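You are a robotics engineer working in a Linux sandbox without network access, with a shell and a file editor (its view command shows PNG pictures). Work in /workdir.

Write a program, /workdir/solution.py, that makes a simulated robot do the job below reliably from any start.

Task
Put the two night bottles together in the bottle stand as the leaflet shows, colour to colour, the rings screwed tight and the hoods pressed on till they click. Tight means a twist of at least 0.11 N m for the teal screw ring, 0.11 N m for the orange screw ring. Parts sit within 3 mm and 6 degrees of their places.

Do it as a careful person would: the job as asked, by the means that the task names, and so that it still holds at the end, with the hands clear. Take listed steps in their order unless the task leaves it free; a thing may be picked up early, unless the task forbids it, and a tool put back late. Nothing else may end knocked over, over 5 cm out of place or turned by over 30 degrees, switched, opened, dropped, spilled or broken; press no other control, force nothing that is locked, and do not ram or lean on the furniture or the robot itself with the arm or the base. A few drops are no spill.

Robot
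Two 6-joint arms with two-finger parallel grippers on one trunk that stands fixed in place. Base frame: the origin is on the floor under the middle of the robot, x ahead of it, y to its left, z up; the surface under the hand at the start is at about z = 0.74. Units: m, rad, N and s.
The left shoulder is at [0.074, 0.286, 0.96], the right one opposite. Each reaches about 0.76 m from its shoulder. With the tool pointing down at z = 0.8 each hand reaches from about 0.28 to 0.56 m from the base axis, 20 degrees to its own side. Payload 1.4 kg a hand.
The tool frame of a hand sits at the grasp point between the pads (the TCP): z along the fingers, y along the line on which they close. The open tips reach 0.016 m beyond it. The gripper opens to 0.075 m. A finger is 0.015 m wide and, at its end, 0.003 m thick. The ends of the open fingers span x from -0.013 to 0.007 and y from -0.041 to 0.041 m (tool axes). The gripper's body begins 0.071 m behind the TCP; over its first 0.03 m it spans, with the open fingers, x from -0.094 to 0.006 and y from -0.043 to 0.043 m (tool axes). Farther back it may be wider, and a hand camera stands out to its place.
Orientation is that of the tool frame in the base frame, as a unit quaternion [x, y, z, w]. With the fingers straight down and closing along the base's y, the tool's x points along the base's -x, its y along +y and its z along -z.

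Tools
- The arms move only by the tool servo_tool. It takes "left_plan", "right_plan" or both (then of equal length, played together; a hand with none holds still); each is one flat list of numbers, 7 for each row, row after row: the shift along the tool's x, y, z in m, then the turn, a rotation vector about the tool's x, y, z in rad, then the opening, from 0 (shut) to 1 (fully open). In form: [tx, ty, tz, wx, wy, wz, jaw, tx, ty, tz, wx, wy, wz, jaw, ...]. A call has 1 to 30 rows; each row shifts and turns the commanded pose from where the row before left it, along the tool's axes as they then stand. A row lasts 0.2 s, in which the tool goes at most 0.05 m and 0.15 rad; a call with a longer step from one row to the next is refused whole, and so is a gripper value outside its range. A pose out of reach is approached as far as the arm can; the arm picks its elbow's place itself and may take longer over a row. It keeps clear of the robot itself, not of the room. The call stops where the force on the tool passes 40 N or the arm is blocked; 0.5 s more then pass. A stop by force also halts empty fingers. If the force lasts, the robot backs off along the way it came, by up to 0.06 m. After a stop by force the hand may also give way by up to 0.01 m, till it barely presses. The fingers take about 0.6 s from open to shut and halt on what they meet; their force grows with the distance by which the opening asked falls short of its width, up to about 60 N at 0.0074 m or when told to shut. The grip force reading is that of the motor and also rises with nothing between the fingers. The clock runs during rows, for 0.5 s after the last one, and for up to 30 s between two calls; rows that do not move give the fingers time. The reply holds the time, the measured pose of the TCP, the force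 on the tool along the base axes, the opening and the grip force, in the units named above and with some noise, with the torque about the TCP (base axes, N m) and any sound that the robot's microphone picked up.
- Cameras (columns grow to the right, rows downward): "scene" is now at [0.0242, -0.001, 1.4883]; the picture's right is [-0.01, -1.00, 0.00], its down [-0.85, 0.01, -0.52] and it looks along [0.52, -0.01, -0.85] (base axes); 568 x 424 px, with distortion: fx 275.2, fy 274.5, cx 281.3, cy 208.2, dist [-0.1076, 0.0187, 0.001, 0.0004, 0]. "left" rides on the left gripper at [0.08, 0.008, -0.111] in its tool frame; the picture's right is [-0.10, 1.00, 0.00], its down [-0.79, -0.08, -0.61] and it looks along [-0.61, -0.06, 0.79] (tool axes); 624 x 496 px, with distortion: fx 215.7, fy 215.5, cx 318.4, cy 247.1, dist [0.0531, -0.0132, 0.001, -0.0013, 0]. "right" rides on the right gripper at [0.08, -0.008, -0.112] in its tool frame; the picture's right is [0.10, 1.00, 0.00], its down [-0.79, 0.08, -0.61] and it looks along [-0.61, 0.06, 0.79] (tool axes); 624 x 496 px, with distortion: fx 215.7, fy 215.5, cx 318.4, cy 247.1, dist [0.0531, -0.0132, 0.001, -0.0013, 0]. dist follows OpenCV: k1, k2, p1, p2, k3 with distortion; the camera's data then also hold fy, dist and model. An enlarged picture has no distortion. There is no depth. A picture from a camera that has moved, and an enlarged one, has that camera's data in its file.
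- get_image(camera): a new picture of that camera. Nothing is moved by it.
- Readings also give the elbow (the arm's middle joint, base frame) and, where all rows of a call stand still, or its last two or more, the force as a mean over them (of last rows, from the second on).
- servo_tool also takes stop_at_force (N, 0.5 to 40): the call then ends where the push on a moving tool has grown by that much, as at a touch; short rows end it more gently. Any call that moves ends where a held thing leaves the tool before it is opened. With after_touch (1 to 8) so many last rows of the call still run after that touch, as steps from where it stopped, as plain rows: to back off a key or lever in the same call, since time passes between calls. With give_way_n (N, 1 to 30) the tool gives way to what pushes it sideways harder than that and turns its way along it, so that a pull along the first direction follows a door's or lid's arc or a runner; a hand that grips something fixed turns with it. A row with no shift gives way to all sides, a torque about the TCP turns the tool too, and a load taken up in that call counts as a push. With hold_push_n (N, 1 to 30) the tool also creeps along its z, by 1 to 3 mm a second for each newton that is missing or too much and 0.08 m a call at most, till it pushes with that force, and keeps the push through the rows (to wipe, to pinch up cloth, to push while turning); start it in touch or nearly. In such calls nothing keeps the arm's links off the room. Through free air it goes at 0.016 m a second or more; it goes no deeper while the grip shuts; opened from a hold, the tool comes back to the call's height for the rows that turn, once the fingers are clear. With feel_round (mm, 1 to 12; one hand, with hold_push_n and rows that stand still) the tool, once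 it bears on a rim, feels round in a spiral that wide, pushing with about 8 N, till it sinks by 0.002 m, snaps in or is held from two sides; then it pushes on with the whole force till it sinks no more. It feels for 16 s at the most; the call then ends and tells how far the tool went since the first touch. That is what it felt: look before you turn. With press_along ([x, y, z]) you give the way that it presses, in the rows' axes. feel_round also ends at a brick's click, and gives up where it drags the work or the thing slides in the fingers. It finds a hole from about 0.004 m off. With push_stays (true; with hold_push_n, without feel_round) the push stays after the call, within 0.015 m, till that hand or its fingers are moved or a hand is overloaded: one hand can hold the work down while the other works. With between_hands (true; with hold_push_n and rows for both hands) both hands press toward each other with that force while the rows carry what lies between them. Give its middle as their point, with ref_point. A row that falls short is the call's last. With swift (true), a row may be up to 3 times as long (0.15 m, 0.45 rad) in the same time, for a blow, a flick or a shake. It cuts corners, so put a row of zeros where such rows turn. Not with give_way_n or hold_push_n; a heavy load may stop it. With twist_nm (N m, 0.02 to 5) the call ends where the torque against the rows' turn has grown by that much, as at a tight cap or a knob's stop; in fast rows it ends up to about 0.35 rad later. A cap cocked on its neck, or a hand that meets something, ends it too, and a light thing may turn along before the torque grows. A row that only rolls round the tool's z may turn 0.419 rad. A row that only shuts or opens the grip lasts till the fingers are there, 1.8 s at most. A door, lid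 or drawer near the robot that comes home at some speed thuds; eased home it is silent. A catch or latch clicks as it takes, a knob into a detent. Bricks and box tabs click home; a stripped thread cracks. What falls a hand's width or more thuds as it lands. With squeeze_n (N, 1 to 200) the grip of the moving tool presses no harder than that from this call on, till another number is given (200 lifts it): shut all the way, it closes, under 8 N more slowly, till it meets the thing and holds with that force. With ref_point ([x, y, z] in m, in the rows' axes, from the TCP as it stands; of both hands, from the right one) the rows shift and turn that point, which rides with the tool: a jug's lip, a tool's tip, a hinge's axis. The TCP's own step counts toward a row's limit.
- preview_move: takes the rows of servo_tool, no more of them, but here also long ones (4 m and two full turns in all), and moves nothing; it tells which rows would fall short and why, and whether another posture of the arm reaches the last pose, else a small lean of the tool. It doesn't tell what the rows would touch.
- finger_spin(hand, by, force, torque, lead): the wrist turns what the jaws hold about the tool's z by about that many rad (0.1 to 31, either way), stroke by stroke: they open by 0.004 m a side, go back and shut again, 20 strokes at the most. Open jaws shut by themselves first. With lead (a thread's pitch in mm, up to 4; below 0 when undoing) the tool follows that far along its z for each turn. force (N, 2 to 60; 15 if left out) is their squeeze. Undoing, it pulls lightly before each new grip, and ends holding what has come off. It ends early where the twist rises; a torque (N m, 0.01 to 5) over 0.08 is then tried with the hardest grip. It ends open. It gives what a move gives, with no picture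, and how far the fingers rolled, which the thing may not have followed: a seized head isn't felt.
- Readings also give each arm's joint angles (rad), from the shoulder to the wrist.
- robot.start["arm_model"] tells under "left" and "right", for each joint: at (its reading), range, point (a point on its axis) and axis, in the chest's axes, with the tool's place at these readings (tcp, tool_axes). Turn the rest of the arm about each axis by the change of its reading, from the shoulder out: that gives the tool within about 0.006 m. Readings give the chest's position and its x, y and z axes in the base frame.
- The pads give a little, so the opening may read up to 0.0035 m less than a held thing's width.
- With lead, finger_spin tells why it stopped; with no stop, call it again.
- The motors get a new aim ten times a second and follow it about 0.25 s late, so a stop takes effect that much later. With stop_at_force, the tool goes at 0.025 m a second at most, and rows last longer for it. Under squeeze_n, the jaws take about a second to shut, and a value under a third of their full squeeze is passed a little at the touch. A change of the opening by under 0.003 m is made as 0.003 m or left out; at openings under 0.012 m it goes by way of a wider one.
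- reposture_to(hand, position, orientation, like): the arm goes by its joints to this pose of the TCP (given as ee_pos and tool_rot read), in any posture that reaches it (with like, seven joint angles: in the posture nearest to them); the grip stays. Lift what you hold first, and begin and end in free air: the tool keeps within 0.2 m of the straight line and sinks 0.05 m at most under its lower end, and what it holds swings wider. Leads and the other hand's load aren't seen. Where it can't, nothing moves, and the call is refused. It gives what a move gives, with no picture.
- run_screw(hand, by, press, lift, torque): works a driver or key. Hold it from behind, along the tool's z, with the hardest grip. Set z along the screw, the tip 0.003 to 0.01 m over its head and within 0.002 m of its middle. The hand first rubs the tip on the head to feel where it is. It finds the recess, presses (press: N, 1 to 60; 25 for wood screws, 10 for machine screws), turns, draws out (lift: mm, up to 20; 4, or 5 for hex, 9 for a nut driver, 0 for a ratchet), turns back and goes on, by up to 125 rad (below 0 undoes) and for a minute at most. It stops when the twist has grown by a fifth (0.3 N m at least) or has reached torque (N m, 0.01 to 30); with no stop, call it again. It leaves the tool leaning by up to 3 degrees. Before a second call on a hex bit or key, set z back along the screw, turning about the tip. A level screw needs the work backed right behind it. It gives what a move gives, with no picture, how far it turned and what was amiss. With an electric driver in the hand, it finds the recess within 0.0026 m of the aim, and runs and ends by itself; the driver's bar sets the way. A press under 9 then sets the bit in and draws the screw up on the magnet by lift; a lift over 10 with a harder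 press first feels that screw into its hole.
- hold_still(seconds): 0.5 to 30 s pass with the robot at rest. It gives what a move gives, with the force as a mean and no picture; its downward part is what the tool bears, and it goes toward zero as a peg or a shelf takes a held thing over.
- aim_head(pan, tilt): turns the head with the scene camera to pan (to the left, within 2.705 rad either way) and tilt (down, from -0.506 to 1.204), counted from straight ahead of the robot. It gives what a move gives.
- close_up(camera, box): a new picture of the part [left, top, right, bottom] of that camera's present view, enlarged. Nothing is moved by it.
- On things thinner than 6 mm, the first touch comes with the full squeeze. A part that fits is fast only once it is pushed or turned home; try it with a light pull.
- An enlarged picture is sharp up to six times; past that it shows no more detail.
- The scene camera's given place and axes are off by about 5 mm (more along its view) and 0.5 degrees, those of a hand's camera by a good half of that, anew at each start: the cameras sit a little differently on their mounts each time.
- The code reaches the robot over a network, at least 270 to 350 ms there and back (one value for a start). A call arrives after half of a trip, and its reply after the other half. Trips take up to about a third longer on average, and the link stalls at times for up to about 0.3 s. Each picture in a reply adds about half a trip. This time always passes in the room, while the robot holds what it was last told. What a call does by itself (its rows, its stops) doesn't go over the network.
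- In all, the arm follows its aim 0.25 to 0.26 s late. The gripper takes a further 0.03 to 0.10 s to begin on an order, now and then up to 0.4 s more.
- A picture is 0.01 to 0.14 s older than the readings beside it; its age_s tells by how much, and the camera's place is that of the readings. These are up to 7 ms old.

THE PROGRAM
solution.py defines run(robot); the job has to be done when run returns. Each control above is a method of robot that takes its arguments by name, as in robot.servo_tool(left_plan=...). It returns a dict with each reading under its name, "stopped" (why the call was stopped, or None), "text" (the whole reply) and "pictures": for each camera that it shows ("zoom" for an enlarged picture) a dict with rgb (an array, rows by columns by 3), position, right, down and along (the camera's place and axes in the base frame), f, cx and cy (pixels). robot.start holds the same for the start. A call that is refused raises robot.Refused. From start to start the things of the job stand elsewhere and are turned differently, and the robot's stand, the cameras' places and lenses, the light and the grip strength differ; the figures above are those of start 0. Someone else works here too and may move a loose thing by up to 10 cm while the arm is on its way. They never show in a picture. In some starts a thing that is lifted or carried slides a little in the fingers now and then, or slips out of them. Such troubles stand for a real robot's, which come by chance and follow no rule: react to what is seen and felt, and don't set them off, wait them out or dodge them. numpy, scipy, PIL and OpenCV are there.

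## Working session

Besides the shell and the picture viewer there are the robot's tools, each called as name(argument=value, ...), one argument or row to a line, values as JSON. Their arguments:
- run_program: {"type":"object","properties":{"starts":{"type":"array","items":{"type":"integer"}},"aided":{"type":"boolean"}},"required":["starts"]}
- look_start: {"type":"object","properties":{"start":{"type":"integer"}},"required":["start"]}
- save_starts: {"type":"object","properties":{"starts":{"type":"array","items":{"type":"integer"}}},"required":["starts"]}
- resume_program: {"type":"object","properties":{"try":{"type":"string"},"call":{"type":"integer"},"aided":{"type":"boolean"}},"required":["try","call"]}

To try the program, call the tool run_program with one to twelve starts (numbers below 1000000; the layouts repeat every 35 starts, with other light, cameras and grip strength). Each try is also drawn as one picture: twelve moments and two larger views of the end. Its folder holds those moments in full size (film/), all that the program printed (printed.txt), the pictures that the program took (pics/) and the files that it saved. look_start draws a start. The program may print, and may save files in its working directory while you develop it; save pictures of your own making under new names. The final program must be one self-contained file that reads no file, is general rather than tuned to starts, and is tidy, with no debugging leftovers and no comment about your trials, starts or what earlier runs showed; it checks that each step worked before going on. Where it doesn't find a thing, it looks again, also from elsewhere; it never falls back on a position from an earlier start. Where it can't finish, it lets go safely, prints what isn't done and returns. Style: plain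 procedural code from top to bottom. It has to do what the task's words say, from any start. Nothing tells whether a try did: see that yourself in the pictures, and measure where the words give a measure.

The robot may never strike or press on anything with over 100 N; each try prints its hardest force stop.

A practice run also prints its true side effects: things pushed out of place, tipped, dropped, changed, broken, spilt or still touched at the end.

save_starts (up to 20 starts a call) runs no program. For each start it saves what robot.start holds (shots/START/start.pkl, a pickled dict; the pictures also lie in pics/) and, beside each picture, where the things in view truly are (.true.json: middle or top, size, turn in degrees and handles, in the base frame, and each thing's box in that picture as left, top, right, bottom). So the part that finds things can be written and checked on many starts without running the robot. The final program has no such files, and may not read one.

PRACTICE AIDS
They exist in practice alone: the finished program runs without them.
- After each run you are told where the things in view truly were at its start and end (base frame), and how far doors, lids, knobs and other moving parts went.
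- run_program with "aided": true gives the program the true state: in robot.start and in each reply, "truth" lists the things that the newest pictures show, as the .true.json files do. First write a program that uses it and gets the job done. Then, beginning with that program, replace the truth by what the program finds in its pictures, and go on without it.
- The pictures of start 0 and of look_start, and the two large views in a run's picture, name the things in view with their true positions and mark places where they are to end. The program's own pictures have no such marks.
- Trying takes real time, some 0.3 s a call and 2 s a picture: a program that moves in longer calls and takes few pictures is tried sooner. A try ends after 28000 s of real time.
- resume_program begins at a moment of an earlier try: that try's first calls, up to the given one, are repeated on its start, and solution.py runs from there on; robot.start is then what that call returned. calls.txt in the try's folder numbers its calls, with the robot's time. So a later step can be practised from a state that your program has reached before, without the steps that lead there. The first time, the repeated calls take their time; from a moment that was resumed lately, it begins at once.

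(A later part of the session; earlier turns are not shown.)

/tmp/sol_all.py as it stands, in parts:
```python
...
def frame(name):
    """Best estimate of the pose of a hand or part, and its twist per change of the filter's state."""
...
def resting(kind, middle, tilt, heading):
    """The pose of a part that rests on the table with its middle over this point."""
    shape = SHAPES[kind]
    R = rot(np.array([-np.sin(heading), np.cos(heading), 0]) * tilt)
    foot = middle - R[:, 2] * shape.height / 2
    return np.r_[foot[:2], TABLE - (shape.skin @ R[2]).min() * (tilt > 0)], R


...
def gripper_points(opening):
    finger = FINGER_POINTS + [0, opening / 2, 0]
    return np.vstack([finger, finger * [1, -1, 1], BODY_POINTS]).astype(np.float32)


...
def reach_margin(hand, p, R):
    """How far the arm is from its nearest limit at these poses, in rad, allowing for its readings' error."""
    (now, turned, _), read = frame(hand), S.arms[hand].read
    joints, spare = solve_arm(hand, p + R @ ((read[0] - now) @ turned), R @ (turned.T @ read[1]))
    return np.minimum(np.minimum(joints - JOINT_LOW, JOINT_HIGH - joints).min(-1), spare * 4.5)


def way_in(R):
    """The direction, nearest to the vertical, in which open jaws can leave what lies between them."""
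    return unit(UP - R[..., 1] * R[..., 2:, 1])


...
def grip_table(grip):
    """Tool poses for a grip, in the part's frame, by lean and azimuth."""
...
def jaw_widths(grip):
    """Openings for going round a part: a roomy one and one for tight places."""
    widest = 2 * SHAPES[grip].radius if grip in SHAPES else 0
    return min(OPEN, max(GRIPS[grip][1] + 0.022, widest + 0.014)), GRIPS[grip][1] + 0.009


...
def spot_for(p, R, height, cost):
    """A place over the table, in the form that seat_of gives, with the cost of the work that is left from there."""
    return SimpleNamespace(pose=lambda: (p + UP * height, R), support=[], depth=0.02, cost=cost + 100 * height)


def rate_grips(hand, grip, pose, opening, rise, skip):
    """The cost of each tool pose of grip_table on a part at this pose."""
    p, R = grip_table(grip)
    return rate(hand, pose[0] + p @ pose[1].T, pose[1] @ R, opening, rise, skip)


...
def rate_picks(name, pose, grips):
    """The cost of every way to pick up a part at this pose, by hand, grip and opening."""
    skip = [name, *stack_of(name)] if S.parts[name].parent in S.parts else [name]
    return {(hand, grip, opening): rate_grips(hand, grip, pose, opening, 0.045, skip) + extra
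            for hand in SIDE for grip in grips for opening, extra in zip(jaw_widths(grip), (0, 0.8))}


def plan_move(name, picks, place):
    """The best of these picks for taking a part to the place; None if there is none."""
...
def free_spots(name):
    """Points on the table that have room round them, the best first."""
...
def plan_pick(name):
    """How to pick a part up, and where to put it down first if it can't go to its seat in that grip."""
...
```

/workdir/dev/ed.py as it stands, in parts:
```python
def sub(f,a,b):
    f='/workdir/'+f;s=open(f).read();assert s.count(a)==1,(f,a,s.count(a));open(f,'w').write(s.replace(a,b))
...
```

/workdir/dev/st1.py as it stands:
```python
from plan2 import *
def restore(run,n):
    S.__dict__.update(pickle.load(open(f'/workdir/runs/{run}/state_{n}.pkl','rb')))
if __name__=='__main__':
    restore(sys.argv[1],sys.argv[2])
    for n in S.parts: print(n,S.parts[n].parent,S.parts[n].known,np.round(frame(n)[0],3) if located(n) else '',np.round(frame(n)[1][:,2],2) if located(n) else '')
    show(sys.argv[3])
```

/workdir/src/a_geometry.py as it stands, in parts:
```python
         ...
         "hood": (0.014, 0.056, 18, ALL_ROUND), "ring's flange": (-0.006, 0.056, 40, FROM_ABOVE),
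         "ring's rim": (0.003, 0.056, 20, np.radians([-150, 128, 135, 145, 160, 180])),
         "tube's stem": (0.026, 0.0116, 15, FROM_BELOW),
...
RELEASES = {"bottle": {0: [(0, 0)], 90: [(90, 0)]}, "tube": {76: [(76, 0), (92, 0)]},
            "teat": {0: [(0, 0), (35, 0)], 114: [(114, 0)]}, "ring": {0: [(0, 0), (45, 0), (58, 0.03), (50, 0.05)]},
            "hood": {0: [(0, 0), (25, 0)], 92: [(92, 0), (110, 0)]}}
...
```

```bash
cd /workdir/dev; cat plan2.py; time python3 st1.py 027_start11 195 "orange tube" | tail -8; time python3 st1.py 027_start5 464 "teal ring" | tail -18
```

```text
from plan1 import *
def upto(s,target):
    setup(s)
    for k,(base,h,depth,_) in SEATS.items():
        for c in COLOURS:
            n=f'{c} {k}'
            if k==target.split()[1]: return
            put_part(n,f'{c} {base}',UP*h,[.001]*5);S.parts[n].seated=True
def show(n,top=4):
    k=S.parts[n].kind;start=frame(n)[:2]
    print(n,'at',np.round(start[0],3),'axis',np.round(start[1][:,2],2),'leaflet',S.leaflet and S.leaflet[0])
    print('   near:',[(m,np.round(middle_of(m)[:2],3).tolist()) for m in S.parts if m!=n and located(m) and S.parts[m].parent is None and np.linalg.norm((middle_of(m)-middle_of(n))[:2])<.13])
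    for g in (k,*SPARE_GRIPS.get(k,())):
        rows=[]
        for hand in SIDE:
            p,R=grip_table(g);p,R=start[0]+p@start[1].T,start[1]@R;way=way_in(R)
            m=np.min([reach_margin(hand,p+sh,R) for sh in(-.004*UP,way*.04,UP*.045)],0)
            pts=gripper_points(jaw_widths(g)[1]);need=np.interp(pts[:,2],[-.06,.01],[.007,.002])
            for i,j in np.argwhere((m>0.03)&(way[...,2]>.5)&(R[...,2,2]<.1)):
                c=placed(pts,p[i,j]+way[i,j]*np.array([0,.012,.03,.055])[:,None],R[i,j]);fd=free_distance(c,[n])-need;t=c[0,:,2]-TABLE-need
                rows.append((min(fd.min(),t.min()),'%s lean %d az %d slant %d m %.2f table %.1f %s obst %.1f %s'%(hand,round(np.degrees(GRIPS[g][3][i])),j*10,np.degrees(np.arccos(-R[i,j,2,2])),m[i,j],t.min()*1000,np.round(pts[t.argmin()]*1000),fd.min()*1000,np.round(pts[fd.min(0).argmin()]*1000))))
        for r in sorted(rows)[::-1][:top]: print('   ',g,r[1])
if __name__=='__main__':
  for s,n in ((7,'teal tube'),(26,'orange tube'),(11,'teal tube'),(19,'orange tube')):
    upto(s,n);print('--',s);show(n)
    tube's neck left lean 115 az 20 slant 38 m 0.18 table 4.7 [ 6. 13. 16.] obst -5.5 [ 111.   26. -116.]
    tube's neck left lean 130 az 40 slant 55 m 0.08 table -13.5 [ 111.  -26. -116.] obst -14.6 [ 111.   13. -116.]
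    tube's neck left lean 130 az 30 slant 53 m 0.24 table -8.1 [ 111.  -26. -116.] obst -15.7 [ 111.   13. -116.]
    tube's neck left lean 115 az 350 slant 49 m 0.51 table -0.8 [ 6. 13. 16.] obst -15.8 [ 111.    0. -116.]
    tube's end left lean 85 az 0 slant 23 m 0.03 table -5.4 [ 6. 13. 16.] obst -1.5 [ 111.    0. -116.]
    tube's end left lean 85 az 350 slant 33 m 0.12 table -7.1 [ 6. 13. 16.] obst -1.5 [ 111.  -26. -116.]
    tube's end left lean 85 az 340 slant 42 m 0.20 table -8.5 [ 6. 13. 16.] obst 3.7 [ 111.  -26. -116.]
    tube's end left lean 115 az 30 slant 38 m 0.12 table -3.6 [  6. -13.  16.] obst -8.8 [  7. -24. -66.]
teal ring None True [0.386 0.291 0.757] [ 0.  0. -1.]
teal hood None True [0.566 0.175 0.739] [-0. -0.  1.]
teal sleeve None True [0.567 0.024 0.74 ] [-0. -0.  1.]
orange socket None True [ 0.464 -0.027  0.741] [-0.  0.  1.]
orange bottle orange socket True [ 0.463 -0.026  0.753] [-0.  0.  1.]
orange tube orange bottle True [ 0.463 -0.026  0.786] [-0.  0.  1.]
orange teat orange bottle True [ 0.463 -0.026  0.854] [-0.  0.  1.]
orange ring orange bottle True [ 0.463 -0.026  0.844] [-0.  0.  1.]
orange hood None True [ 0.527 -0.236  0.739] [-0.  0.  1.]
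orange sleeve None True [0.567 0.091 0.74 ] [-0. -0.  1.]
teal ring at [0.386 0.291 0.757] axis [ 0.  0. -1.] leaflet [0.684 0.078 0.74 ]
   near: []
    ring left lean 90 az 250 slant 89 m 0.09 table -98.1 [-94.  58. -66.] obst 23.0 [-94.  30. -66.]
    ring left lean 90 az 120 slant 90 m 0.08 table -98.2 [ -94.   44. -102.] obst 23.0 [-94.  30. -66.]
    ring's rim left lean 180 az 110 slant 0 m 0.28 table 12.2 [ -5. -35.  16.] obst 23.0 [-94.  32. -66.]
    ring's rim left lean 180 az 290 slant 0 m 0.83 table 12.2 [ 6. 35. 16.] obst 23.0 [-94.  32. -66.]
    ring's rim left lean 180 az 120 slant 0 m 0.10 table 12.2 [-5. 35. 16.] obst 23.0 [-94.  32. -66.]
    ring's rim left lean 180 az 300 slant 0 m 0.81 table 12.2 [  6. -35.  16.] obst 23.0 [-94.  32. -66.]
real	0m1.015s
user	0m1.020s
sys	0m0.072s

real	0m0.940s
user	0m1.031s
sys	0m0.041s
```

```bash
cd /workdir/dev; cat > st2.py <<'E'
from st1 import *
restore(sys.argv[1],sys.argv[2]);n=sys.argv[3]
t=time.process_time()
try:
    p,stops=plan_pick(n)
    print(p.hand,p.grip,'lean',round(np.degrees(GRIPS[p.grip][3][p.index[0]])),'az',p.index[1]*10,'cost %.1f'%p.cost,'open',p.opening,'stops',stops and len(stops))
    if stops:
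        pose=frame(n)[:2];picks=rate_picks(n,pose,[p.grip])
        r=[(q.cost,np.round(s.pose()[0],3),round(np.degrees(np.arccos(s.pose()[1][2,2]))),s.cost) for s in stops for q in [plan_move(n,picks,s)] if q]
        for x in sorted(r,key=lambda x:x[0])[:5]: print(x)
except Setback as e: print(e)
print('cpu',time.process_time()-t)
E
python3 st2.py 027_start11 195 "orange tube"; python3 st2.py 027_start5 464 "teal ring"; python3 st1.py 027_start11 195 "orange tube" | head -30
```

```text
left tube's stem lean 85 az 350 cost 13.5 open 0.0206 stops 120
(np.float64(13.512016239826963), array([0.4  , 0.282, 0.744]), 76, np.float64(2.6932905286466697))
(np.float64(13.539922541455539), array([0.367, 0.339, 0.744]), 76, np.float64(2.8479537628337535))
(np.float64(13.543836910945704), array([0.362, 0.32 , 0.744]), 76, np.float64(2.900434955263192))
(np.float64(13.805702201721115), array([0.381, 0.287, 0.744]), 76, np.float64(3.0653450841286594))
(np.float64(13.879351308589039), array([0.367, 0.301, 0.744]), 76, np.float64(3.193699869027338))
cpu 14.49013875
the teal ring can't be reached
cpu 3.702069981
teal socket None True [0.336 0.117 0.74 ] [-0. -0.  1.]
teal bottle teal socket True [0.336 0.117 0.752] [ 0. -0.  1.]
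teal tube teal bottle True [0.336 0.117 0.786] [ 0. -0.  1.]
teal teat None True [ 0.442 -0.096  0.74 ] [-0. -0.  1.]
teal ring None True [0.617 0.302 0.74 ] [-0. -0.  1.]
teal hood None True [0.514 0.437 0.739] [-0. -0.  1.]
teal sleeve None True [0.573 0.022 0.74 ] [-0. -0.  1.]
orange socket None True [0.445 0.135 0.741] [-0. -0.  1.]
orange bottle orange socket True [0.445 0.135 0.753] [-0. -0.  1.]
orange tube None True [0.594 0.137 0.743] [0.89 0.39 0.23]
orange teat None True [ 0.552 -0.223  0.74 ] [-0. -0.  1.]
orange ring None True [ 0.346 -0.115  0.74 ] [-0.  0.  1.]
orange hood None True [ 0.582 -0.302  0.74 ] [-0. -0.  1.]
orange sleeve None True [0.577 0.088 0.74 ] [-0. -0.  1.]
orange tube at [0.594 0.137 0.743] axis [0.89 0.39 0.23] leaflet [0.696 0.042 0.74 ]
   near: [('orange sleeve', [0.577, 0.088])]
    tube left lean 90 az 330 slant 53 m 0.08 table -1.5 [ 6. 18. 16.] obst -10.4 [-94.  16. -45.]
    tube left lean 90 az 320 slant 63 m 0.09 table -2.1 [ 6. 18. 16.] obst -12.0 [-94.  16. -45.]
    tube's stem left lean 85 az 350 slant 33 m 0.05 table -3.0 [ 6. 13. 16.] obst 15.7 [ 111.  -26. -116.]
    tube's stem left lean 85 az 340 slant 42 m 0.12 table -4.4 [ 6. 13. 16.] obst 13.3 [-94.  35. -45.]
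    tube's stem left lean 85 az 330 slant 52 m 0.17 table -5.4 [ 6. 13. 16.] obst 6.7 [-94.  35. -45.]
    tube's stem left lean 85 az 320 slant 62 m 0.18 table -6.1 [ 6. 13. 16.] obst -0.5 [-94.  35. -45.]
    tube's neck left lean 115 az 20 slant 38 m 0.18 table 4.7 [ 6. 13. 16.] obst -5.5 [ 111.   26. -116.]
    tube's neck left lean 130 az 40 slant 55 m 0.08 table -13.5 [ 111.  -26. -116.] obst -14.6 [ 111.   13. -116.]
    tube's neck left lean 130 az 30 slant 53 m 0.24 table -8.1 [ 111.  -26. -116.] obst -15.7 [ 111.   13. -116.]
    tube's neck left lean 115 az 350 slant 49 m 0.51 table -0.8 [ 6. 13. 16.] obst -15.8 [ 111.    0. -116.]
    tube's end left lean 85 az 0 slant 23 m 0.03 table -5.4 [ 6. 13. 16.] obst -1.5 [ 111.    0. -116.]
    tube's end left lean 85 az 350 slant 33 m 0.12 table -7.1 [ 6. 13. 16.] obst -1.5 [ 111.  -26. -116.]
    tube's end left lean 85 az 340 slant 42 m 0.20 table -8.5 [ 6. 13. 16.] obst 3.7 [ 111.  -26. -116.]
    tube's end left lean 115 az 30 slant 38 m 0.12 table -3.6 [  6. -13.  16.] obst -8.8 [  7. -24. -66.]
```

```bash
cd /workdir/dev; cat > st3.py <<'E'
from st1 import *
restore('027_start5',464);n='teal ring'
pose=frame(n)[:2];picks=rate_picks(n,pose,["ring's rim"])
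for k,c in picks.items(): print(k,np.round(c.min(1),1))
for sp in free_spots(n):
  print(sp)
  for held,height in RELEASES['ring'][0]:
    best=np.full(6,np.inf)
    for heading in np.radians(np.arange(0,360,30)):
        pl=spot_for(*resting('ring',sp,np.radians(held),heading),height,0)
        for hand in ['left']:
            best=np.minimum(best,rate_grips(hand,"ring's rim",pl.pose(),jaw_widths("ring's rim")[1],.035,[n]).min(1))
    print('  ',held,height,np.round(best,1))
E
python3 st3.py
```

```text
('left', "ring's rim", 0.075) [0.6 inf inf 2.3 0.8 0.1]
('left', "ring's rim", 0.065) [1.4 inf inf 3.1 1.6 0.9]
('right', "ring's rim", 0.075) [inf inf inf inf inf inf]
('right', "ring's rim", 0.065) [inf inf inf inf inf inf]
[0.4  0.16 0.74]
   0 0 [inf inf inf inf inf inf]
   45 0 [inf inf inf inf inf inf]
   58 0.03 [inf inf inf inf inf inf]
   50 0.05 [inf inf inf inf inf inf]
[ 0.36 -0.24  0.74]
   0 0 [inf inf inf inf inf inf]
   45 0 [inf inf inf inf inf inf]
   58 0.03 [inf inf inf inf inf inf]
   50 0.05 [inf inf inf inf inf inf]
[0.3  0.24 0.74]
   0 0 [inf inf inf inf inf inf]
   45 0 [inf inf inf inf inf inf]
   58 0.03 [inf inf inf inf inf inf]
   50 0.05 [inf inf inf inf inf inf]
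[0.42 0.28 0.74]
   0 0 [inf inf inf inf inf inf]
   45 0 [inf inf inf inf inf inf]
   58 0.03 [inf inf inf inf inf inf]
   50 0.05 [inf inf inf inf inf inf]
[ 0.42 -0.36  0.74]
   0 0 [inf inf inf inf inf inf]
   45 0 [inf inf inf inf inf inf]
   58 0.03 [inf inf inf inf inf inf]
   50 0.05 [inf inf inf inf inf inf]
```

```bash
cd /workdir/dev; cat > st3.py <<'E'
from st1 import *
restore('027_start5',464);n='teal ring'
start=frame(n)[:2];g="ring's rim"
GRIPS[g]=(0.003, 0.056, 20, np.radians([-150,-140, 128, 135, 140,145, 160, 180]))
p,R=grip_table(g);p,R=start[0]+p@start[1].T,start[1]@R;way=way_in(R)
hand='left'
m=np.min([reach_margin(hand,p+sh,R) for sh in(-.004*UP,way*.04,UP*.045)],0)
pts=gripper_points(jaw_widths(g)[1]);need=np.interp(pts[:,2],[-.06,.01],[.007,.002])
ot=(p[..., 2:] + R[..., 2, :] @ pts.T - TABLE - need).min(-1)
for i in range(len(p)): print(round(np.degrees(GRIPS[g][3][i])),'best margin %.2f'%m[i].max(),'table %.1f'%(ot[i].max()*1000), 'x up %.2f'%R[i,0,2,0])
print(np.round(rate_grips(hand,g,start,.075,.045,[n]).min(1),1))
for sp in free_spots(n)[:3]:
  print(sp)
  for held,height in [(45,.07),(50,.07),(55,.06),(55,.07),(55,.08),(60,.05),(60,.06),(60,.07),(60,.08),(65,.04),(65,.05),(65,.06),(65,.07)]:
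    best=np.full(len(p),np.inf)
    for heading in np.radians(np.arange(0,360,30)):
        pl=spot_for(*resting('ring',sp,np.radians(held),heading),height,0)
        best=np.minimum(best,rate_grips(hand,"ring's rim",pl.pose(),jaw_widths("ring's rim")[1],.035,[n]).min(1))
    print('  ',held,height,np.round(best,1))
E
python3 st3.py; ls ../runs/027_start3 | grep -v '^o\|state'; cat ../runs/027_start3/printed.txt | tail -20
```

```text
-150 best margin 0.78 table 6.5 x up -0.50
-140 best margin 0.72 table 4.8 x up -0.64
128 best margin 0.71 table -33.3 x up 0.79
135 best margin 0.82 table -19.6 x up 0.71
140 best margin 0.80 table -9.5 x up 0.64
145 best margin 0.79 table 0.7 x up 0.57
160 best margin 0.78 table 8.3 x up 0.34
180 best margin 0.83 table 12.2 x up -0.00
[0.6 0.9 inf inf inf 2.3 0.8 0.1]
[0.4  0.16 0.74]
   45 0.07 [inf inf inf inf inf inf inf inf]
   50 0.07 [inf inf 2.7 inf inf inf inf inf]
   55 0.06 [inf inf 2.3 inf inf inf inf inf]
   55 0.07 [inf 7.4 2.3 3.3 inf inf inf inf]
   55 0.08 [inf 4.8 2.3 2.8 6.9 inf inf inf]
   60 0.05 [inf inf  2. inf inf inf inf inf]
   60 0.06 [inf inf 2.  2.4 inf inf inf inf]
   60 0.07 [inf 4.2 2.  2.4 2.9 inf inf inf]
   60 0.08 [inf 4.2 2.  2.4 2.8 5.2 inf inf]
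   65 0.04 [inf inf 1.8 4.  inf inf inf inf]
   65 0.05 [inf inf 1.8 2.1 inf inf inf inf]
   65 0.06 [inf 3.8 1.8 2.1 2.4 inf inf inf]
   65 0.07 [5.5 3.8 1.8 2.1 2.4 2.8 inf inf]
[ 0.36 -0.24  0.74]
   45 0.07 [inf inf inf inf inf inf inf inf]
   50 0.07 [inf inf 3.3 inf inf inf inf inf]
   55 0.06 [inf inf  3. inf inf inf inf inf]
   55 0.07 [inf inf 2.3 4.3 inf inf inf inf]
   55 0.08 [inf inf 2.1 3.7 6.2 inf inf inf]
   60 0.05 [inf inf 2.2 inf inf inf inf inf]
   60 0.06 [inf inf 1.9 3.9 inf inf inf inf]
   60 0.07 [inf inf 1.9 2.8 4.5 inf inf inf]
   60 0.08 [inf inf 1.9 2.2 3.7 4.7 inf inf]
   65 0.04 [inf inf 1.8 4.6 inf inf inf inf]
   65 0.05 [inf inf 1.7 3.1 inf inf inf inf]
   65 0.06 [inf inf 1.7 2.2 4.3 inf inf inf]
   65 0.07 [inf inf 1.7 2.  2.7 4.6 inf inf]
[0.3  0.24 0.74]
   45 0.07 [inf inf inf inf inf inf inf inf]
   50 0.07 [inf inf inf inf inf inf inf inf]
   55 0.06 [inf inf 2.7 inf inf inf inf inf]
   55 0.07 [inf 7.6 2.7 inf inf inf inf inf]
   55 0.08 [inf 5.1 2.7 inf inf inf inf inf]
   60 0.05 [inf inf 2.3 inf inf inf inf inf]
   60 0.06 [inf inf 2.3 3.7 inf inf inf inf]
   60 0.07 [inf 4.2 2.3 3.5 inf inf inf inf]
   60 0.08 [inf 4.1 2.3 3.3 inf inf inf inf]
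   65 0.04 [inf inf  2. inf inf inf inf inf]
   65 0.05 [inf inf 2.  2.5 inf inf inf inf]
   65 0.06 [inf 3.7 2.  2.5 3.6 inf inf inf]
   65 0.07 [5.8 3.7 2.  2.5 3.6 inf inf inf]
calls.txt
film
film.png
log.txt
pics
printed.txt
solution.py
texts.txt
#141 the jaws did not close on the teal tube as they should
#470 the right hand stopped in row 4 (right hand): the held thing left the tool; the commanded pose is now the measured one
#499 the right hand stopped in row 3 (right hand): the held thing left the tool; the commanded pose is now the measured one
#763 Both bottles are put together.
```

```bash
cd /workdir/dev; cat > st3.py <<'E'
from st1 import *
restore('027_start5',464);n='teal ring'
start=frame(n)[:2];g="ring's rim"
GRIPS[g]=(0.003, 0.056, 20, np.radians([-150,-140,-135,-132,-130,-128,145]))
p,R=grip_table(g);p,R=start[0]+p@start[1].T,start[1]@R;way=way_in(R)
hand='left'
m=np.min([reach_margin(hand,p+sh,R) for sh in(-.004*UP,way*.04,UP*.045)],0)
pts=gripper_points(jaw_widths(g)[1]);need=np.interp(pts[:,2],[-.06,.01],[.007,.002])
ot=(p[..., 2:] + R[..., 2, :] @ pts.T - TABLE - need).min(-1)
for i in range(len(p)): print(round(np.degrees(GRIPS[g][3][i])),'best margin %.2f'%m[i].max(),'table %.1f'%(ot[i].max()*1000), 'x up %.2f'%R[i,0,2,0])
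print(np.round(rate_grips(hand,g,start,.075,.045,[n]).min(1),1))
for sp in free_spots(n)[:1]:
  print(sp)
  for held,height in [(45,.07),(50,.07),(55,.06),(55,.07),(55,.08),(60,.05),(60,.06),(60,.07),(60,.08),(65,.04),(65,.05),(65,.06),(65,.07)]:
    best=np.full(len(p),np.inf)
    for heading in np.radians(np.arange(0,360,30)):
        pl=spot_for(*resting('ring',sp,np.radians(held),heading),height,0)
        best=np.minimum(best,rate_grips(hand,"ring's rim",pl.pose(),jaw_widths("ring's rim")[1],.035,[n]).min(1))
    print('  ',held,height,np.round(best,1))
E
python3 st3.py
```

```text
-150 best margin 0.78 table 6.5 x up -0.50
-140 best margin 0.72 table 4.8 x up -0.64
-135 best margin 0.70 table 4.1 x up -0.71
-132 best margin 0.68 table 3.7 x up -0.74
-130 best margin 0.64 table 2.5 x up -0.77
-128 best margin 0.61 table -2.9 x up -0.79
145 best margin 0.79 table 0.7 x up 0.57
[0.6 0.9 1.1 1.2 1.3 8.2 2.3]
[0.4  0.16 0.74]
   45 0.07 [ inf  inf  inf  inf 11.6  6.5  inf]
   50 0.07 [inf inf 9.4 4.7 4.2 4.1 inf]
   55 0.06 [inf inf inf 6.3 3.9 3.6 inf]
   55 0.07 [inf 7.4 4.2 4.  3.8 3.6 inf]
   55 0.08 [inf 4.8 4.2 4.  3.8 3.6 inf]
   60 0.05 [ inf  inf  inf 10.   4.6  3.3  inf]
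   60 0.06 [inf inf 3.8 3.6 3.4 3.3 inf]
   60 0.07 [inf 4.2 3.8 3.6 3.4 3.3 inf]
   60 0.08 [inf 4.2 3.8 3.6 3.4 3.3 5.2]
   65 0.04 [inf inf inf inf 6.6 3.1 inf]
   65 0.05 [inf inf 4.1 3.2 3.1 2.9 inf]
   65 0.06 [inf 3.8 3.4 3.2 3.1 2.9 inf]
   65 0.07 [5.5 3.8 3.4 3.2 3.1 2.9 2.8]
```

```bash
cd /workdir/dev; cat ed.py; python3 - <<'E'
from ed import *
sub('a_geometry.py','np.radians([-150, 128, 135, 145, 160, 180])','np.radians([-150, -135, -130, 160, 180])')
sub('a_geometry.py','(58, 0.03), (50, 0.05)','(60, 0.052), (55, 0.07)')
E
python3 st2.py 027_start5 464 "teal ring"; echo '{"5":["027_start5",464],"11":["027_start11",195]}' > resume.json
```

```text
def sub(f,a,b):
    f='/workdir/'+f;s=open(f).read();assert s.count(a)==1,(f,a,s.count(a));open(f,'w').write(s.replace(a,b))
def between(f,a,b,new):
    f='/workdir/'+f;s=open(f).read();i=s.index(a);j=s.index(b,i+1) if b else len(s);open(f,'w').write(s[:i]+new+s[j:])
the teal ring can't be reached
cpu 3.540317507Traceback (most recent call last):
  File "<stdin>", line 2, in <module>
  File "/workdir/dev/ed.py", line 2, in sub
    f='/workdir/'+f;s=open(f).read();assert s.count(a)==1,(f,a,s.count(a));open(f,'w').write(s.replace(a,b))
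                      ~~~~^^^
FileNotFoundError: [Errno 2] No such file or directory: '/workdir/a_geometry.py'
```

```bash
cd /workdir/dev; python3 - <<'E'
from ed import *
sub('src/a_geometry.py','np.radians([-150, 128, 135, 145, 160, 180])','np.radians([-150, -135, -130, 160, 180])')
sub('src/a_geometry.py','(58, 0.03), (50, 0.05)','(60, 0.052), (55, 0.07)')
E
python3 st2.py 027_start5 464 "teal ring"; grep -n "" ../runs/027_start5/log.txt | sed -n '/#295 CHECK/,/#454 CHECK/p' | cut -c1-200 | head -150
```

```text
left ring's rim lean -130 az 50 cost 13.1 open 0.075 stops 185
(np.float64(13.146895208116192), array([0.3  , 0.247, 0.817]), 60, np.float64(8.416501350553746))
(np.float64(13.240898226129357), array([0.4  , 0.167, 0.817]), 60, np.float64(8.407407411844572))
(np.float64(13.248379626954328), array([0.416, 0.274, 0.817]), 60, np.float64(8.402588158207024))
(np.float64(13.30413668781951), array([0.416, 0.286, 0.817]), 60, np.float64(8.402588158207024))
(np.float64(13.509802201224598), array([ 0.36 , -0.247,  0.817]), 60, np.float64(8.172142159829031))
cpu 7.193484448
209:#295 CHECKPOINT next teal ring t 583.3 cpu 50
210:#295 pick teal ring left ring lean 10 az 10 cost 0.5 open 72.3
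211:#296  travel right [250.0, -500.0, 1000.0] miss [0.1, -4.0, -0.7] F [-2.3, 2.9, -1.8] T [0.0, 0.08, -0.02] o 0.0441/0.1
212:#297  travel left [360.1, 329.9, 874.9] miss [-0.6, 3.7, 0.9] F [3.5, 0.1, -0.4] T [-0.06, 0.04, -0.04] o 0.0718/0.1
213:#298  check left trin:0.67/0 thoo:0.73/0 osle:0.71/2 obot:0.80/0 osoc:0.71/0 tsle:0.55/0 missing []
214:#304   appr 0 True miss [0.8, -0.7, 0.9] rot 0.2 F [1.7, 0.2, 0.5] T [0.07, 0.05, -0.05] o 0.0718/0.1
215:#305  look True teal ring trin:0.73/0 x  [-0.0, 0.1] true [363, 326, 748] t0 est-true [-3.2, 3.8, 0.6]
216:#307   appr 22.0 True miss [-0.2, -0.1, 0.3] rot 0.5 F [-0.4, -0.6, 2.0] T [0.02, 0.05, 0.02] o 0.0718/0.0
217:#308  look True teal ring trin:0.71/0 x  [0.0, 0.2] true [363, 326, 748] t0 est-true [-3.3, 3.9, 0.6]
218:#311   appr 8.0 True miss [0.0, 0.2, 0.4] rot 0.2 F [-0.3, -0.4, 2.2] T [-0.03, 0.07, 0.02] o 0.0718/0.1
219:#313   appr 0 True miss [0.8, 0.8, 0.0] rot 0.2 F [-2.4, 0.3, 2.0] T [-0.06, 0.04, 0.02] o 0.0718/0.0
220:#314   jaws 0 F [-1.3, 0.3, 1.8] T [-0.09, 0.03, -0.03] o 0.0488/16.1
221:#315   rise F [0.7, 0.2, -2.1] T [-0.04, -0.02, 0.01] o 0.0488/16.0
222:#315 seat teal ring cost 0.3
223:#316   TEXT heard: thud stopped in row 6 (left hand): the held thing left the tool; the commanded pose is now the measured one
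224:#316 PRINT the left hand stopped in row 6 (left hand): the held thing left the tool; the commanded pose is now the measured one
225:#316   unload from [412.7, 228.2, 931.6] F [2.0, -0.4, 0.7] T [0.04, -0.02, 0.07] o 0.0281/0.1
226:#316   unloaded [412.7, 228.2, 931.6] F [2.0, -0.4, 0.7] T [0.04, -0.02, 0.07] o 0.0281/0.1
227:#318   jaws 14.0 F [-0.2, -0.3, 0.0] T [0.0, 0.0, 0.0] o 0.014/0.1
228:#320 CHECKPOINT next teal ring t 642.5 cpu 51
229:#322  travel left [250.0, 500.0, 1000.0] miss [0.1, -0.3, -0.7] F [-0.7, -0.7, -1.4] T [0.05, 0.0, 0.05] o 0.014/0.1
230:#326  check scene ttea:0.82/0 otea:0.72/0 tbot:0.77/0 otub:0.86/0 tsoc:0.72/0 obot:0.90/1 osoc:0.72/0 tsle:0.80/3 osle:0.73/1 thoo:0.61/0 missing ['teal ring']
231:#326  check scene ttea:0.74/0 ttub:0.94/0 otea:0.71/0 tbot:0.85/2 otub:0.82/1 tsoc:0.70/0 obot:0.90/1 osoc:0.73/0 tsle:0.67/1 osle:0.75/1 ohoo:0.70/2 thoo:0.64/1 orin:0.77/0 missing ['teal ring']
232:#326  check scene ttea:0.77/0 otea:0.75/0 tbot:0.85/1 otub:0.82/0 tsoc:0.66/0 obot:0.90/1 osoc:0.74/0 tsle:0.65/1 ohoo:0.74/2 orin:0.77/0 missing ['teal ring']
233:#326   found teal ring [387.1, 291.7, 748.5] tilt 179 true [389, 287, 748] t180 est-true [-1.9, 4.7, 0.5]
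234:#326  search scene missing []
235:#327  check scene trin:0.67/2 missing []
236:#327 pick orange ring right ring lean 28 az 10 cost 1.0 open 72.3
237:#328  travel right [618.9, -242.5, 875.2] miss [-0.4, 1.9, 0.4] F [-9.2, -1.1, -1.0] T [-0.1, 0.04, 0.0] o 0.0722/0.0
238:#329  check right ohoo:0.94/0 orin:0.73/0 missing []
239:#334   appr 0 True miss [0.9, 0.3, 1.6] rot 0.4 F [-7.8, -0.2, 0.7] T [-0.03, 0.05, 0.02] o 0.0722/0.0
240:#335  look True orange ring orin:0.79/0 x  [-0.0, 0.3] true [626, -252, 748] t0 est-true [-2.8, 9.8, 0.7]
241:#338   appr 22.0 True miss [-0.4, -0.5, -0.1] rot 0.3 F [0.6, 0.6, 1.7] T [-0.01, 0.05, -0.01] o 0.0722/0.1
242:#339  look True orange ring orin:0.80/0 x  [-0.0, 0.3] true [626, -252, 748] t0 est-true [-2.7, 9.8, 0.7]
243:#342   appr 8.0 True miss [-0.6, -0.9, -0.4] rot 0.2 F [-0.3, -0.1, 1.8] T [0.02, 0.07, -0.03] o 0.0722/0.1
244:#345   appr 0 True miss [-0.1, 0.1, -0.5] rot 0.1 F [0.8, 0.4, 1.4] T [0.03, 0.08, 0.02] o 0.0722/0.0
245:#346   jaws 0 F [-4.1, -0.2, 2.0] T [0.05, -0.04, 0.03] o 0.0488/15.4
246:#347   rise F [2.4, 0.6, -1.6] T [0.06, -0.02, -0.03] o 0.0488/15.8
247:#347 seat orange ring cost 0.5
248:#348  travel right [460.6, -27.2, 934.9] miss [-1.5, -2.2, 1.2] F [2.8, 1.8, 1.0] T [-0.07, 0.03, 0.05] o 0.0488/15.4
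249:#349  check right ttea:0.74/1 otea:0.69/0 obot:0.82/2 osoc:0.73/1 thoo:0.65/0 trin:0.67/11 missing []
250:#350  travel left [405.0, 299.1, 940.0] miss [-0.2, -1.7, 0.4] F [0.4, 0.2, 1.5] T [0.06, 0.08, 0.01] o 0.0745/0.1
251:#351  check left trin:0.76/1 thoo:0.63/1 osle:0.64/4 otea:0.58/0 ttea:0.43/1 tsle:0.62/0 otub:0.60/11 ttub:0.66/7 obot:0.70/5 tbot:0.70/5 osoc:0.68/3 tsoc:0.82/1 ohoo:0.79/0 missing []
252:#351  watch True
253:#353  look True orange ring osoc:0.90/19 obot:0.71/7 otub:0.90/2 otea:0.75/1 orin:0.77/1 | otub:0.87/0 otea:0.52/3 orin:0.71/2 x [12.1, 0.0, 22.7] [-0.0, -0.1] true [463, -33, 916] t1 est-true [-1
254:#356   appr 49.0 True miss [-0.5, 0.0, -0.6] rot 0.2 F [4.3, 2.7, 0.8] T [-0.05, 0.02, 0.04] o 0.0488/15.2
255:#360   appr 23.0 True miss [-1.2, 0.3, 1.6] rot 0.2 F [-5.0, -3.3, -0.9] T [-0.03, -0.02, -0.04] o 0.0488/15.2
256:#362  look True orange ring osoc:0.94/22 obot:0.58/6 otub:0.84/0 otea:0.74/4 orin:0.77/2 | obot:0.70/0 otub:0.61/1 otea:0.64/9 orin:0.73/1 x [11.6, 0.0, 23.1] [0.0, -0.3] true [464, -35, 878] t0 e
257:#366   appr 12.0 True miss [0.3, 0.3, 1.3] rot 0.4 F [-4.5, -2.7, 0.0] T [-0.08, -0.02, 0.0] o 0.0488/15.8
258:#369   appr 0 True miss [0.2, -0.1, 0.2] rot 0.4 F [-0.1, 0.1, 2.2] T [-0.1, 0.1, 0.01] o 0.0488/16.2
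259:#371  look True orange ring osoc:0.93/14 obot:0.62/5 orin:0.84/0 | obot:0.72/12 otea:0.45/3 orin:0.73/1 x [11.8, -0.0, 23.0] [0.0, 0.2] true [462, -34, 857] t0 est-true [-0.6, 6.9, 0.1]
260:#371   unload from [460.8, -27.4, 874.5] F [-0.1, 0.1, 2.2] T [-0.1, 0.1, 0.01] o 0.0488/16.2
261:#371   unloaded [460.8, -27.4, 874.5] F [-0.1, 0.1, 2.2] T [-0.1, 0.1, 0.01] o 0.0488/16.2
262:#372   jaws 63.3 F [-1.1, -0.7, 1.6] T [-0.02, 0.05, -0.01] o 0.064/0.1
263:#373   rise F [0.3, 0.1, -2.5] T [0.0, -0.08, -0.01] o 0.064/0.1
264:#375  look True orange ring osoc:0.94/4 obot:0.66/3 otea:0.27/1! orin:0.82/1 | osoc:0.95/3 obot:0.72/4 otea:0.60/3 orin:0.67/1 x [-0.1, -0.0, 95.2] [-0.2, 0.2] true [462, -33, 857] t0 est-true [-0
265:#375 CHECKPOINT next teal ring t 741.4 cpu 58
266:#375 strokes orange ring right [ 20. 100. 140.]
267:#376  travel left [250.0, 500.0, 1000.0] miss [-2.1, 1.9, 1.6] F [0.3, -0.4, -2.2] T [-0.04, -0.07, -0.02] o 0.0745/0.0
268:#377  travel right [462.1, -30.1, 909.9] miss [-3.4, -2.2, 0.5] F [-7.6, -3.5, -1.6] T [-0.06, -0.07, -0.05] o 0.0749/0.0
269:#378  check right otea:0.61/1 orin:0.67/2 ttea:0.73/0 obot:0.66/0 ttub:0.65/1 tbot:0.85/2 osoc:0.69/1 tsle:0.57/2 tsoc:0.78/0 osle:0.67/3 thoo:0.64/1 trin:0.67/1 missing []
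270:#379  travel left [151.4, 85.9, 940.0] miss [2.2, -1.3, 0.8] F [0.4, -1.6, 0.6] T [0.07, 0.05, -0.05] o 0.0745/0.0
271:#380  check left ttea:0.71/1 tbot:0.84/1 tsoc:0.82/0 trin:0.73/3 otea:0.83/0 orin:0.61/0 obot:0.89/0 osoc:0.89/0 osle:0.95/0 thoo:0.64/3 tsle:0.78/0 ohoo:0.65/1 missing []
272:#380  watch True
273:#383   appr 12.0 True miss [-0.2, -0.1, 0.4] rot 0.2 F [4.9, 3.1, 0.2] T [-0.06, 0.05, -0.04] o 0.0749/0.0
274:#385  look True orange ring osoc:0.86/2 obot:0.68/4 orin:0.78/0 | osoc:0.78/1 obot:0.52/2 otea:0.47/3 orin:0.71/1 x [-0.2, 0.1, 95.0] [-0.0, 0.0] true [462, -33, 857] t0 est-true [-0.3, 6.9, -0.4]
275:#390   appr 0 True miss [-1.1, -0.9, -0.3] rot 0.2 F [-0.5, -0.3, 1.9] T [0.01, 0.05, -0.03] o 0.0749/0.0
276:#391   jaws 0 F [-1.7, -1.1, 0.4] T [0.02, 0.0, 0.02] o 0.0558/38.2
277:#392   bear 16 [462.3, -30.4, 854.1] F [-4.5, -2.5, 8.6] T [0.14, -0.08, -0.04] o 0.0558/38.7
278:#393   press [462.2, -31.1, 852.8] F [-0.1, -0.4, 15.8] T [0.04, 0.01, 0.02] o 0.0558/38.8
279:#394   unload from [456.9, -24.2, 851.6] F [-3.4, -3.0, 16.6] T [-0.03, -0.07, 0.08] o 0.0558/38.6
280:#395   bear -16 [458.6, -25.2, 854.1] F [-1.4, -0.6, 7.2] T [-0.03, -0.02, 0.02] o 0.0558/38.8
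281:#396   unloaded [458.9, -25.1, 854.5] F [-6.6, -4.4, 1.7] T [0.02, -0.02, 0.06] o 0.0558/39.1
282:#397   jaws 75.0 F [-1.2, -0.7, -0.1] T [0.01, 0.01, -0.01] o 0.0749/0.1
283:#398   rise F [-3.7, -3.0, -1.1] T [0.05, 0.01, 0.06] o 0.0749/0.1
284:#401  look True orange ring osoc:0.85/1 obot:0.76/15 orin:0.85/2 | osoc:0.91/0 obot:0.45/14 otea:0.54/6 orin:0.75/5 x [-0.1, 0.1, 93.9] [-0.0, -0.0] true [464, -33, 855] t0 est-true [-1.2, 7.6, 0.
285:#402   appr 0 True miss [2.1, 0.1, -0.5] rot 0.2 F [-6.5, -3.1, -0.7] T [-0.04, -0.05, -0.05] o 0.0749/0.0
286:#403   rise F [-6.1, -2.3, -1.3] T [0.0, -0.04, -0.05] o 0.0749/0.0
287:#407   appr 0 True miss [-0.2, 0.9, 0.8] rot 0.2 F [0.2, 0.5, 1.6] T [-0.06, 0.07, 0.01] o 0.0749/0.0
288:#408   jaws 0 F [-1.8, -0.6, 0.9] T [-0.06, -0.03, -0.04] o 0.0558/38.0
289:#409   bear 15 [462.8, -29.3, 854.7] F [1.0, 0.5, 13.6] T [-0.01, 0.04, -0.02] o 0.0558/37.8
290:#410   press [462.4, -29.0, 854.2] F [1.9, 0.9, 15.9] T [0.03, 0.05, 0.06] o 0.0558/38.2
291:#411   unload from [457.1, -22.5, 852.5] F [-2.7, -3.0, 16.9] T [0.22, -0.11, 0.1] o 0.0558/38.0
292:#412   bear -15 [458.2, -22.0, 854.4] F [-6.0, -4.6, 5.7] T [0.14, -0.03, 0.01] o 0.0558/38.1
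293:#413   unloaded [458.5, -21.9, 854.9] F [-6.3, -5.0, 3.3] T [0.12, -0.02, 0.04] o 0.0558/38.4
294:#414   jaws 75.0 F [-0.9, -1.0, 0.1] T [0.01, 0.03, 0.02] o 0.0749/0.1
295:#415   rise F [-1.8, -1.5, -1.7] T [0.04, 0.01, 0.06] o 0.0749/0.1
296:#418  look True orange ring osoc:0.88/2 obot:0.72/12 orin:0.83/2 | osoc:0.88/0 obot:0.48/10 otea:0.38/1 orin:0.76/3 x [-0.1, -0.0, 92.2] [-0.0, -0.1] true [464, -33, 854] t0 est-true [-0.9, 8.4, -
297:#420   appr 0 True miss [2.8, 1.1, -0.4] rot 0.5 F [0.5, 0.8, 1.7] T [-0.03, 0.04, -0.06] o 0.0749/0.0
298:#421   rise F [-5.6, -2.4, -1.0] T [-0.04, -0.04, -0.04] o 0.0749/0.1
299:#424   appr 0 True miss [0.8, 1.2, -0.2] rot 0.5 F [5.0, 3.0, 0.1] T [0.0, 0.04, 0.0] o 0.0749/0.0
300:#425   jaws 0 F [1.3, 1.1, 0.8] T [0.01, -0.01, 0.02] o 0.0558/38.6
301:#426   bear 15 [464.1, -28.2, 856.8] F [2.2, 1.3, 13.4] T [0.07, -0.16, 0.0] o 0.0558/38.3
302:#427   press [463.9, -28.5, 855.7] F [2.2, 1.2, 16.0] T [0.06, -0.02, -0.02] o 0.0558/38.1
303:#428   unload from [458.7, -23.6, 852.5] F [0.7, 0.6, 18.9] T [0.02, -0.03, 0.03] o 0.0554/37.1
304:#429   bear -15 [460.5, -24.5, 854.8] F [-5.8, -4.0, 5.1] T [0.08, -0.04, -0.02] o 0.0554/37.3
305:#430   unloaded [460.5, -24.2, 855.2] F [-6.4, -4.4, 3.1] T [0.06, -0.07, 0.01] o 0.0554/37.3
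306:#431   jaws 75.0 F [-0.4, -0.6, 0.2] T [-0.03, 0.0, -0.03] o 0.0749/0.1
307:#432   rise F [-2.4, -1.8, -0.6] T [0.04, -0.01, 0.02] o 0.0749/0.2
308:#435  look True orange ring osoc:0.86/1 obot:0.73/12 orin:0.79/2 | osoc:0.89/0 obot:0.47/9 otea:0.33/11 orin:0.71/7 x [-0.2, -0.0, 90.9] [0.0, -0.2] true [465, -33, 853] t0 est-true [-1.9, 8.8, -0
309:#438   appr 0 True miss [-0.7, 0.4, 0.3] rot 0.4 F [-7.1, -3.5, -0.4] T [-0.03, -0.06, -0.05] o 0.0749/0.0
310:#439   jaws 0 F [0.7, 1.0, 0.8] T [-0.09, 0.0, -0.08] o 0.0554/36.3
311:#440   bear 15 [462.0, -27.8, 851.3] F [3.5, 1.6, 14.2] T [-0.04, 0.03, -0.04] o 0.0554/37.0
312:#441   press [462.4, -28.5, 850.5] F [0.1, -0.1, 15.9] T [0.06, 0.01, -0.02] o 0.0554/37.3
313:#442   TEXT stopped in row 21 (right hand): the torque grew by the amount asked; the commanded pose is now the measured one
314:#443   bear 11 [457.8, -24.8, 848.5] F [2.4, 1.7, 12.0] T [-0.01, -0.01, -0.03] o 0.055/33.5
315:#444   press [458.3, -25.0, 847.0] F [-0.0, 0.0, 15.2] T [0.05, -0.01, -0.11] o 0.055/32.7
316:#445   unload from [457.3, -23.2, 846.0] F [-4.2, -4.2, 17.1] T [0.13, -0.13, 0.41] o 0.0546/30.9
317:#446   bear -11 [457.6, -23.1, 847.6] F [-1.5, -1.8, 10.5] T [0.14, -0.02, 0.08] o 0.0546/30.9
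318:#447   unloaded [457.9, -22.7, 848.7] F [-6.0, -4.6, 3.8] T [0.05, -0.04, 0.11] o 0.0546/30.5
319:#448   jaws 75.0 F [-0.7, -1.0, 0.2] T [0.02, -0.01, 0.03] o 0.0745/0.0
320:#449   rise F [-0.9, -1.2, -2.0] T [0.02, -0.06, 0.04] o 0.0745/0.0
321:#451  look True orange ring osoc:0.84/1 obot:0.68/3 orin:0.82/1 | osoc:0.73/1 obot:0.71/9 otea:0.36/3 orin:0.73/1 x [-0.2, -0.1, 90.4] [-0.0, -0.2] true [464, -33, 852] t0 est-true [-0.7, 8.5, 0.1
322:#452   rise F [0.0, -0.0, -2.6] T [0.02, -0.01, 0.04] o 0.0745/0.0
323:#452 CHECKPOINT next teal ring t 929.0 cpu 63
324:#452 PRINT the teal ring can't be reached
325:#454 CHECKPOINT next teal ring t 931.9 cpu 63
```

resume_program(
  try="027_start5",
  call=464,
  aided=true,
)

```text
start 5: the program ran to its end; ended at 1663 s after 338 calls; force stops 0; side effects: none; picture: runs/029_start5/film.png
truly, at the start (base frame, m): bottle stand middle [0.408, -0.045, 0.758], turned 5.0 degrees; teal wide bottle middle [0.47, 0.174, 0.79], turned -132.0 degrees; vent tube middle [0.357, 0.263, 0.754], turned 3.0 degrees; wide teat middle [0.462, 0.086, 0.759], turned 51.0 degrees; orange wide bottle middle [0.302, 0.076, 0.79], turned 40.0 degrees; vent tube middle [0.611, -0.122, 0.779], turned -168.0 degrees; wide teat middle [0.535, -0.157, 0.759], turned 153.0 degrees; teal screw ring middle [0.363, 0.326, 0.748], turned -67.0 degrees; teal bottle hood middle [0.571, 0.169, 0.767], turned -127.0 degrees; orange screw ring middle [0.626, -0.252, 0.748], turned -66.0 degrees; orange bottle hood middle [0.529, -0.246, 0.767], turned 78.0 degrees
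truly, at the end (base frame, m): bottle stand middle [0.409, -0.045, 0.758], turned 5.0 degrees; teal wide bottle middle [0.354, -0.044, 0.802], turned 176.0 degrees; vent tube middle [0.465, -0.033, 0.825], turned 0.0 degrees; orange wide bottle middle [0.465, -0.033, 0.802], turned -3.0 degrees; vent tube middle [0.354, -0.044, 0.825], turned -163.0 degrees; wide teat middle [0.465, -0.033, 0.873], turned 155.0 degrees; teal screw ring middle [0.354, -0.044, 0.852], turned -130.0 degrees; teal bottle hood middle [0.354, -0.044, 0.874], turned -131.0 degrees; orange screw ring middle [0.465, -0.033, 0.852], turned -151.0 degrees; orange bottle hood middle [0.465, -0.033, 0.874], turned 99.0 degrees
#757 the orange hood does not go down into its place
#802 Both bottles are put together.
```

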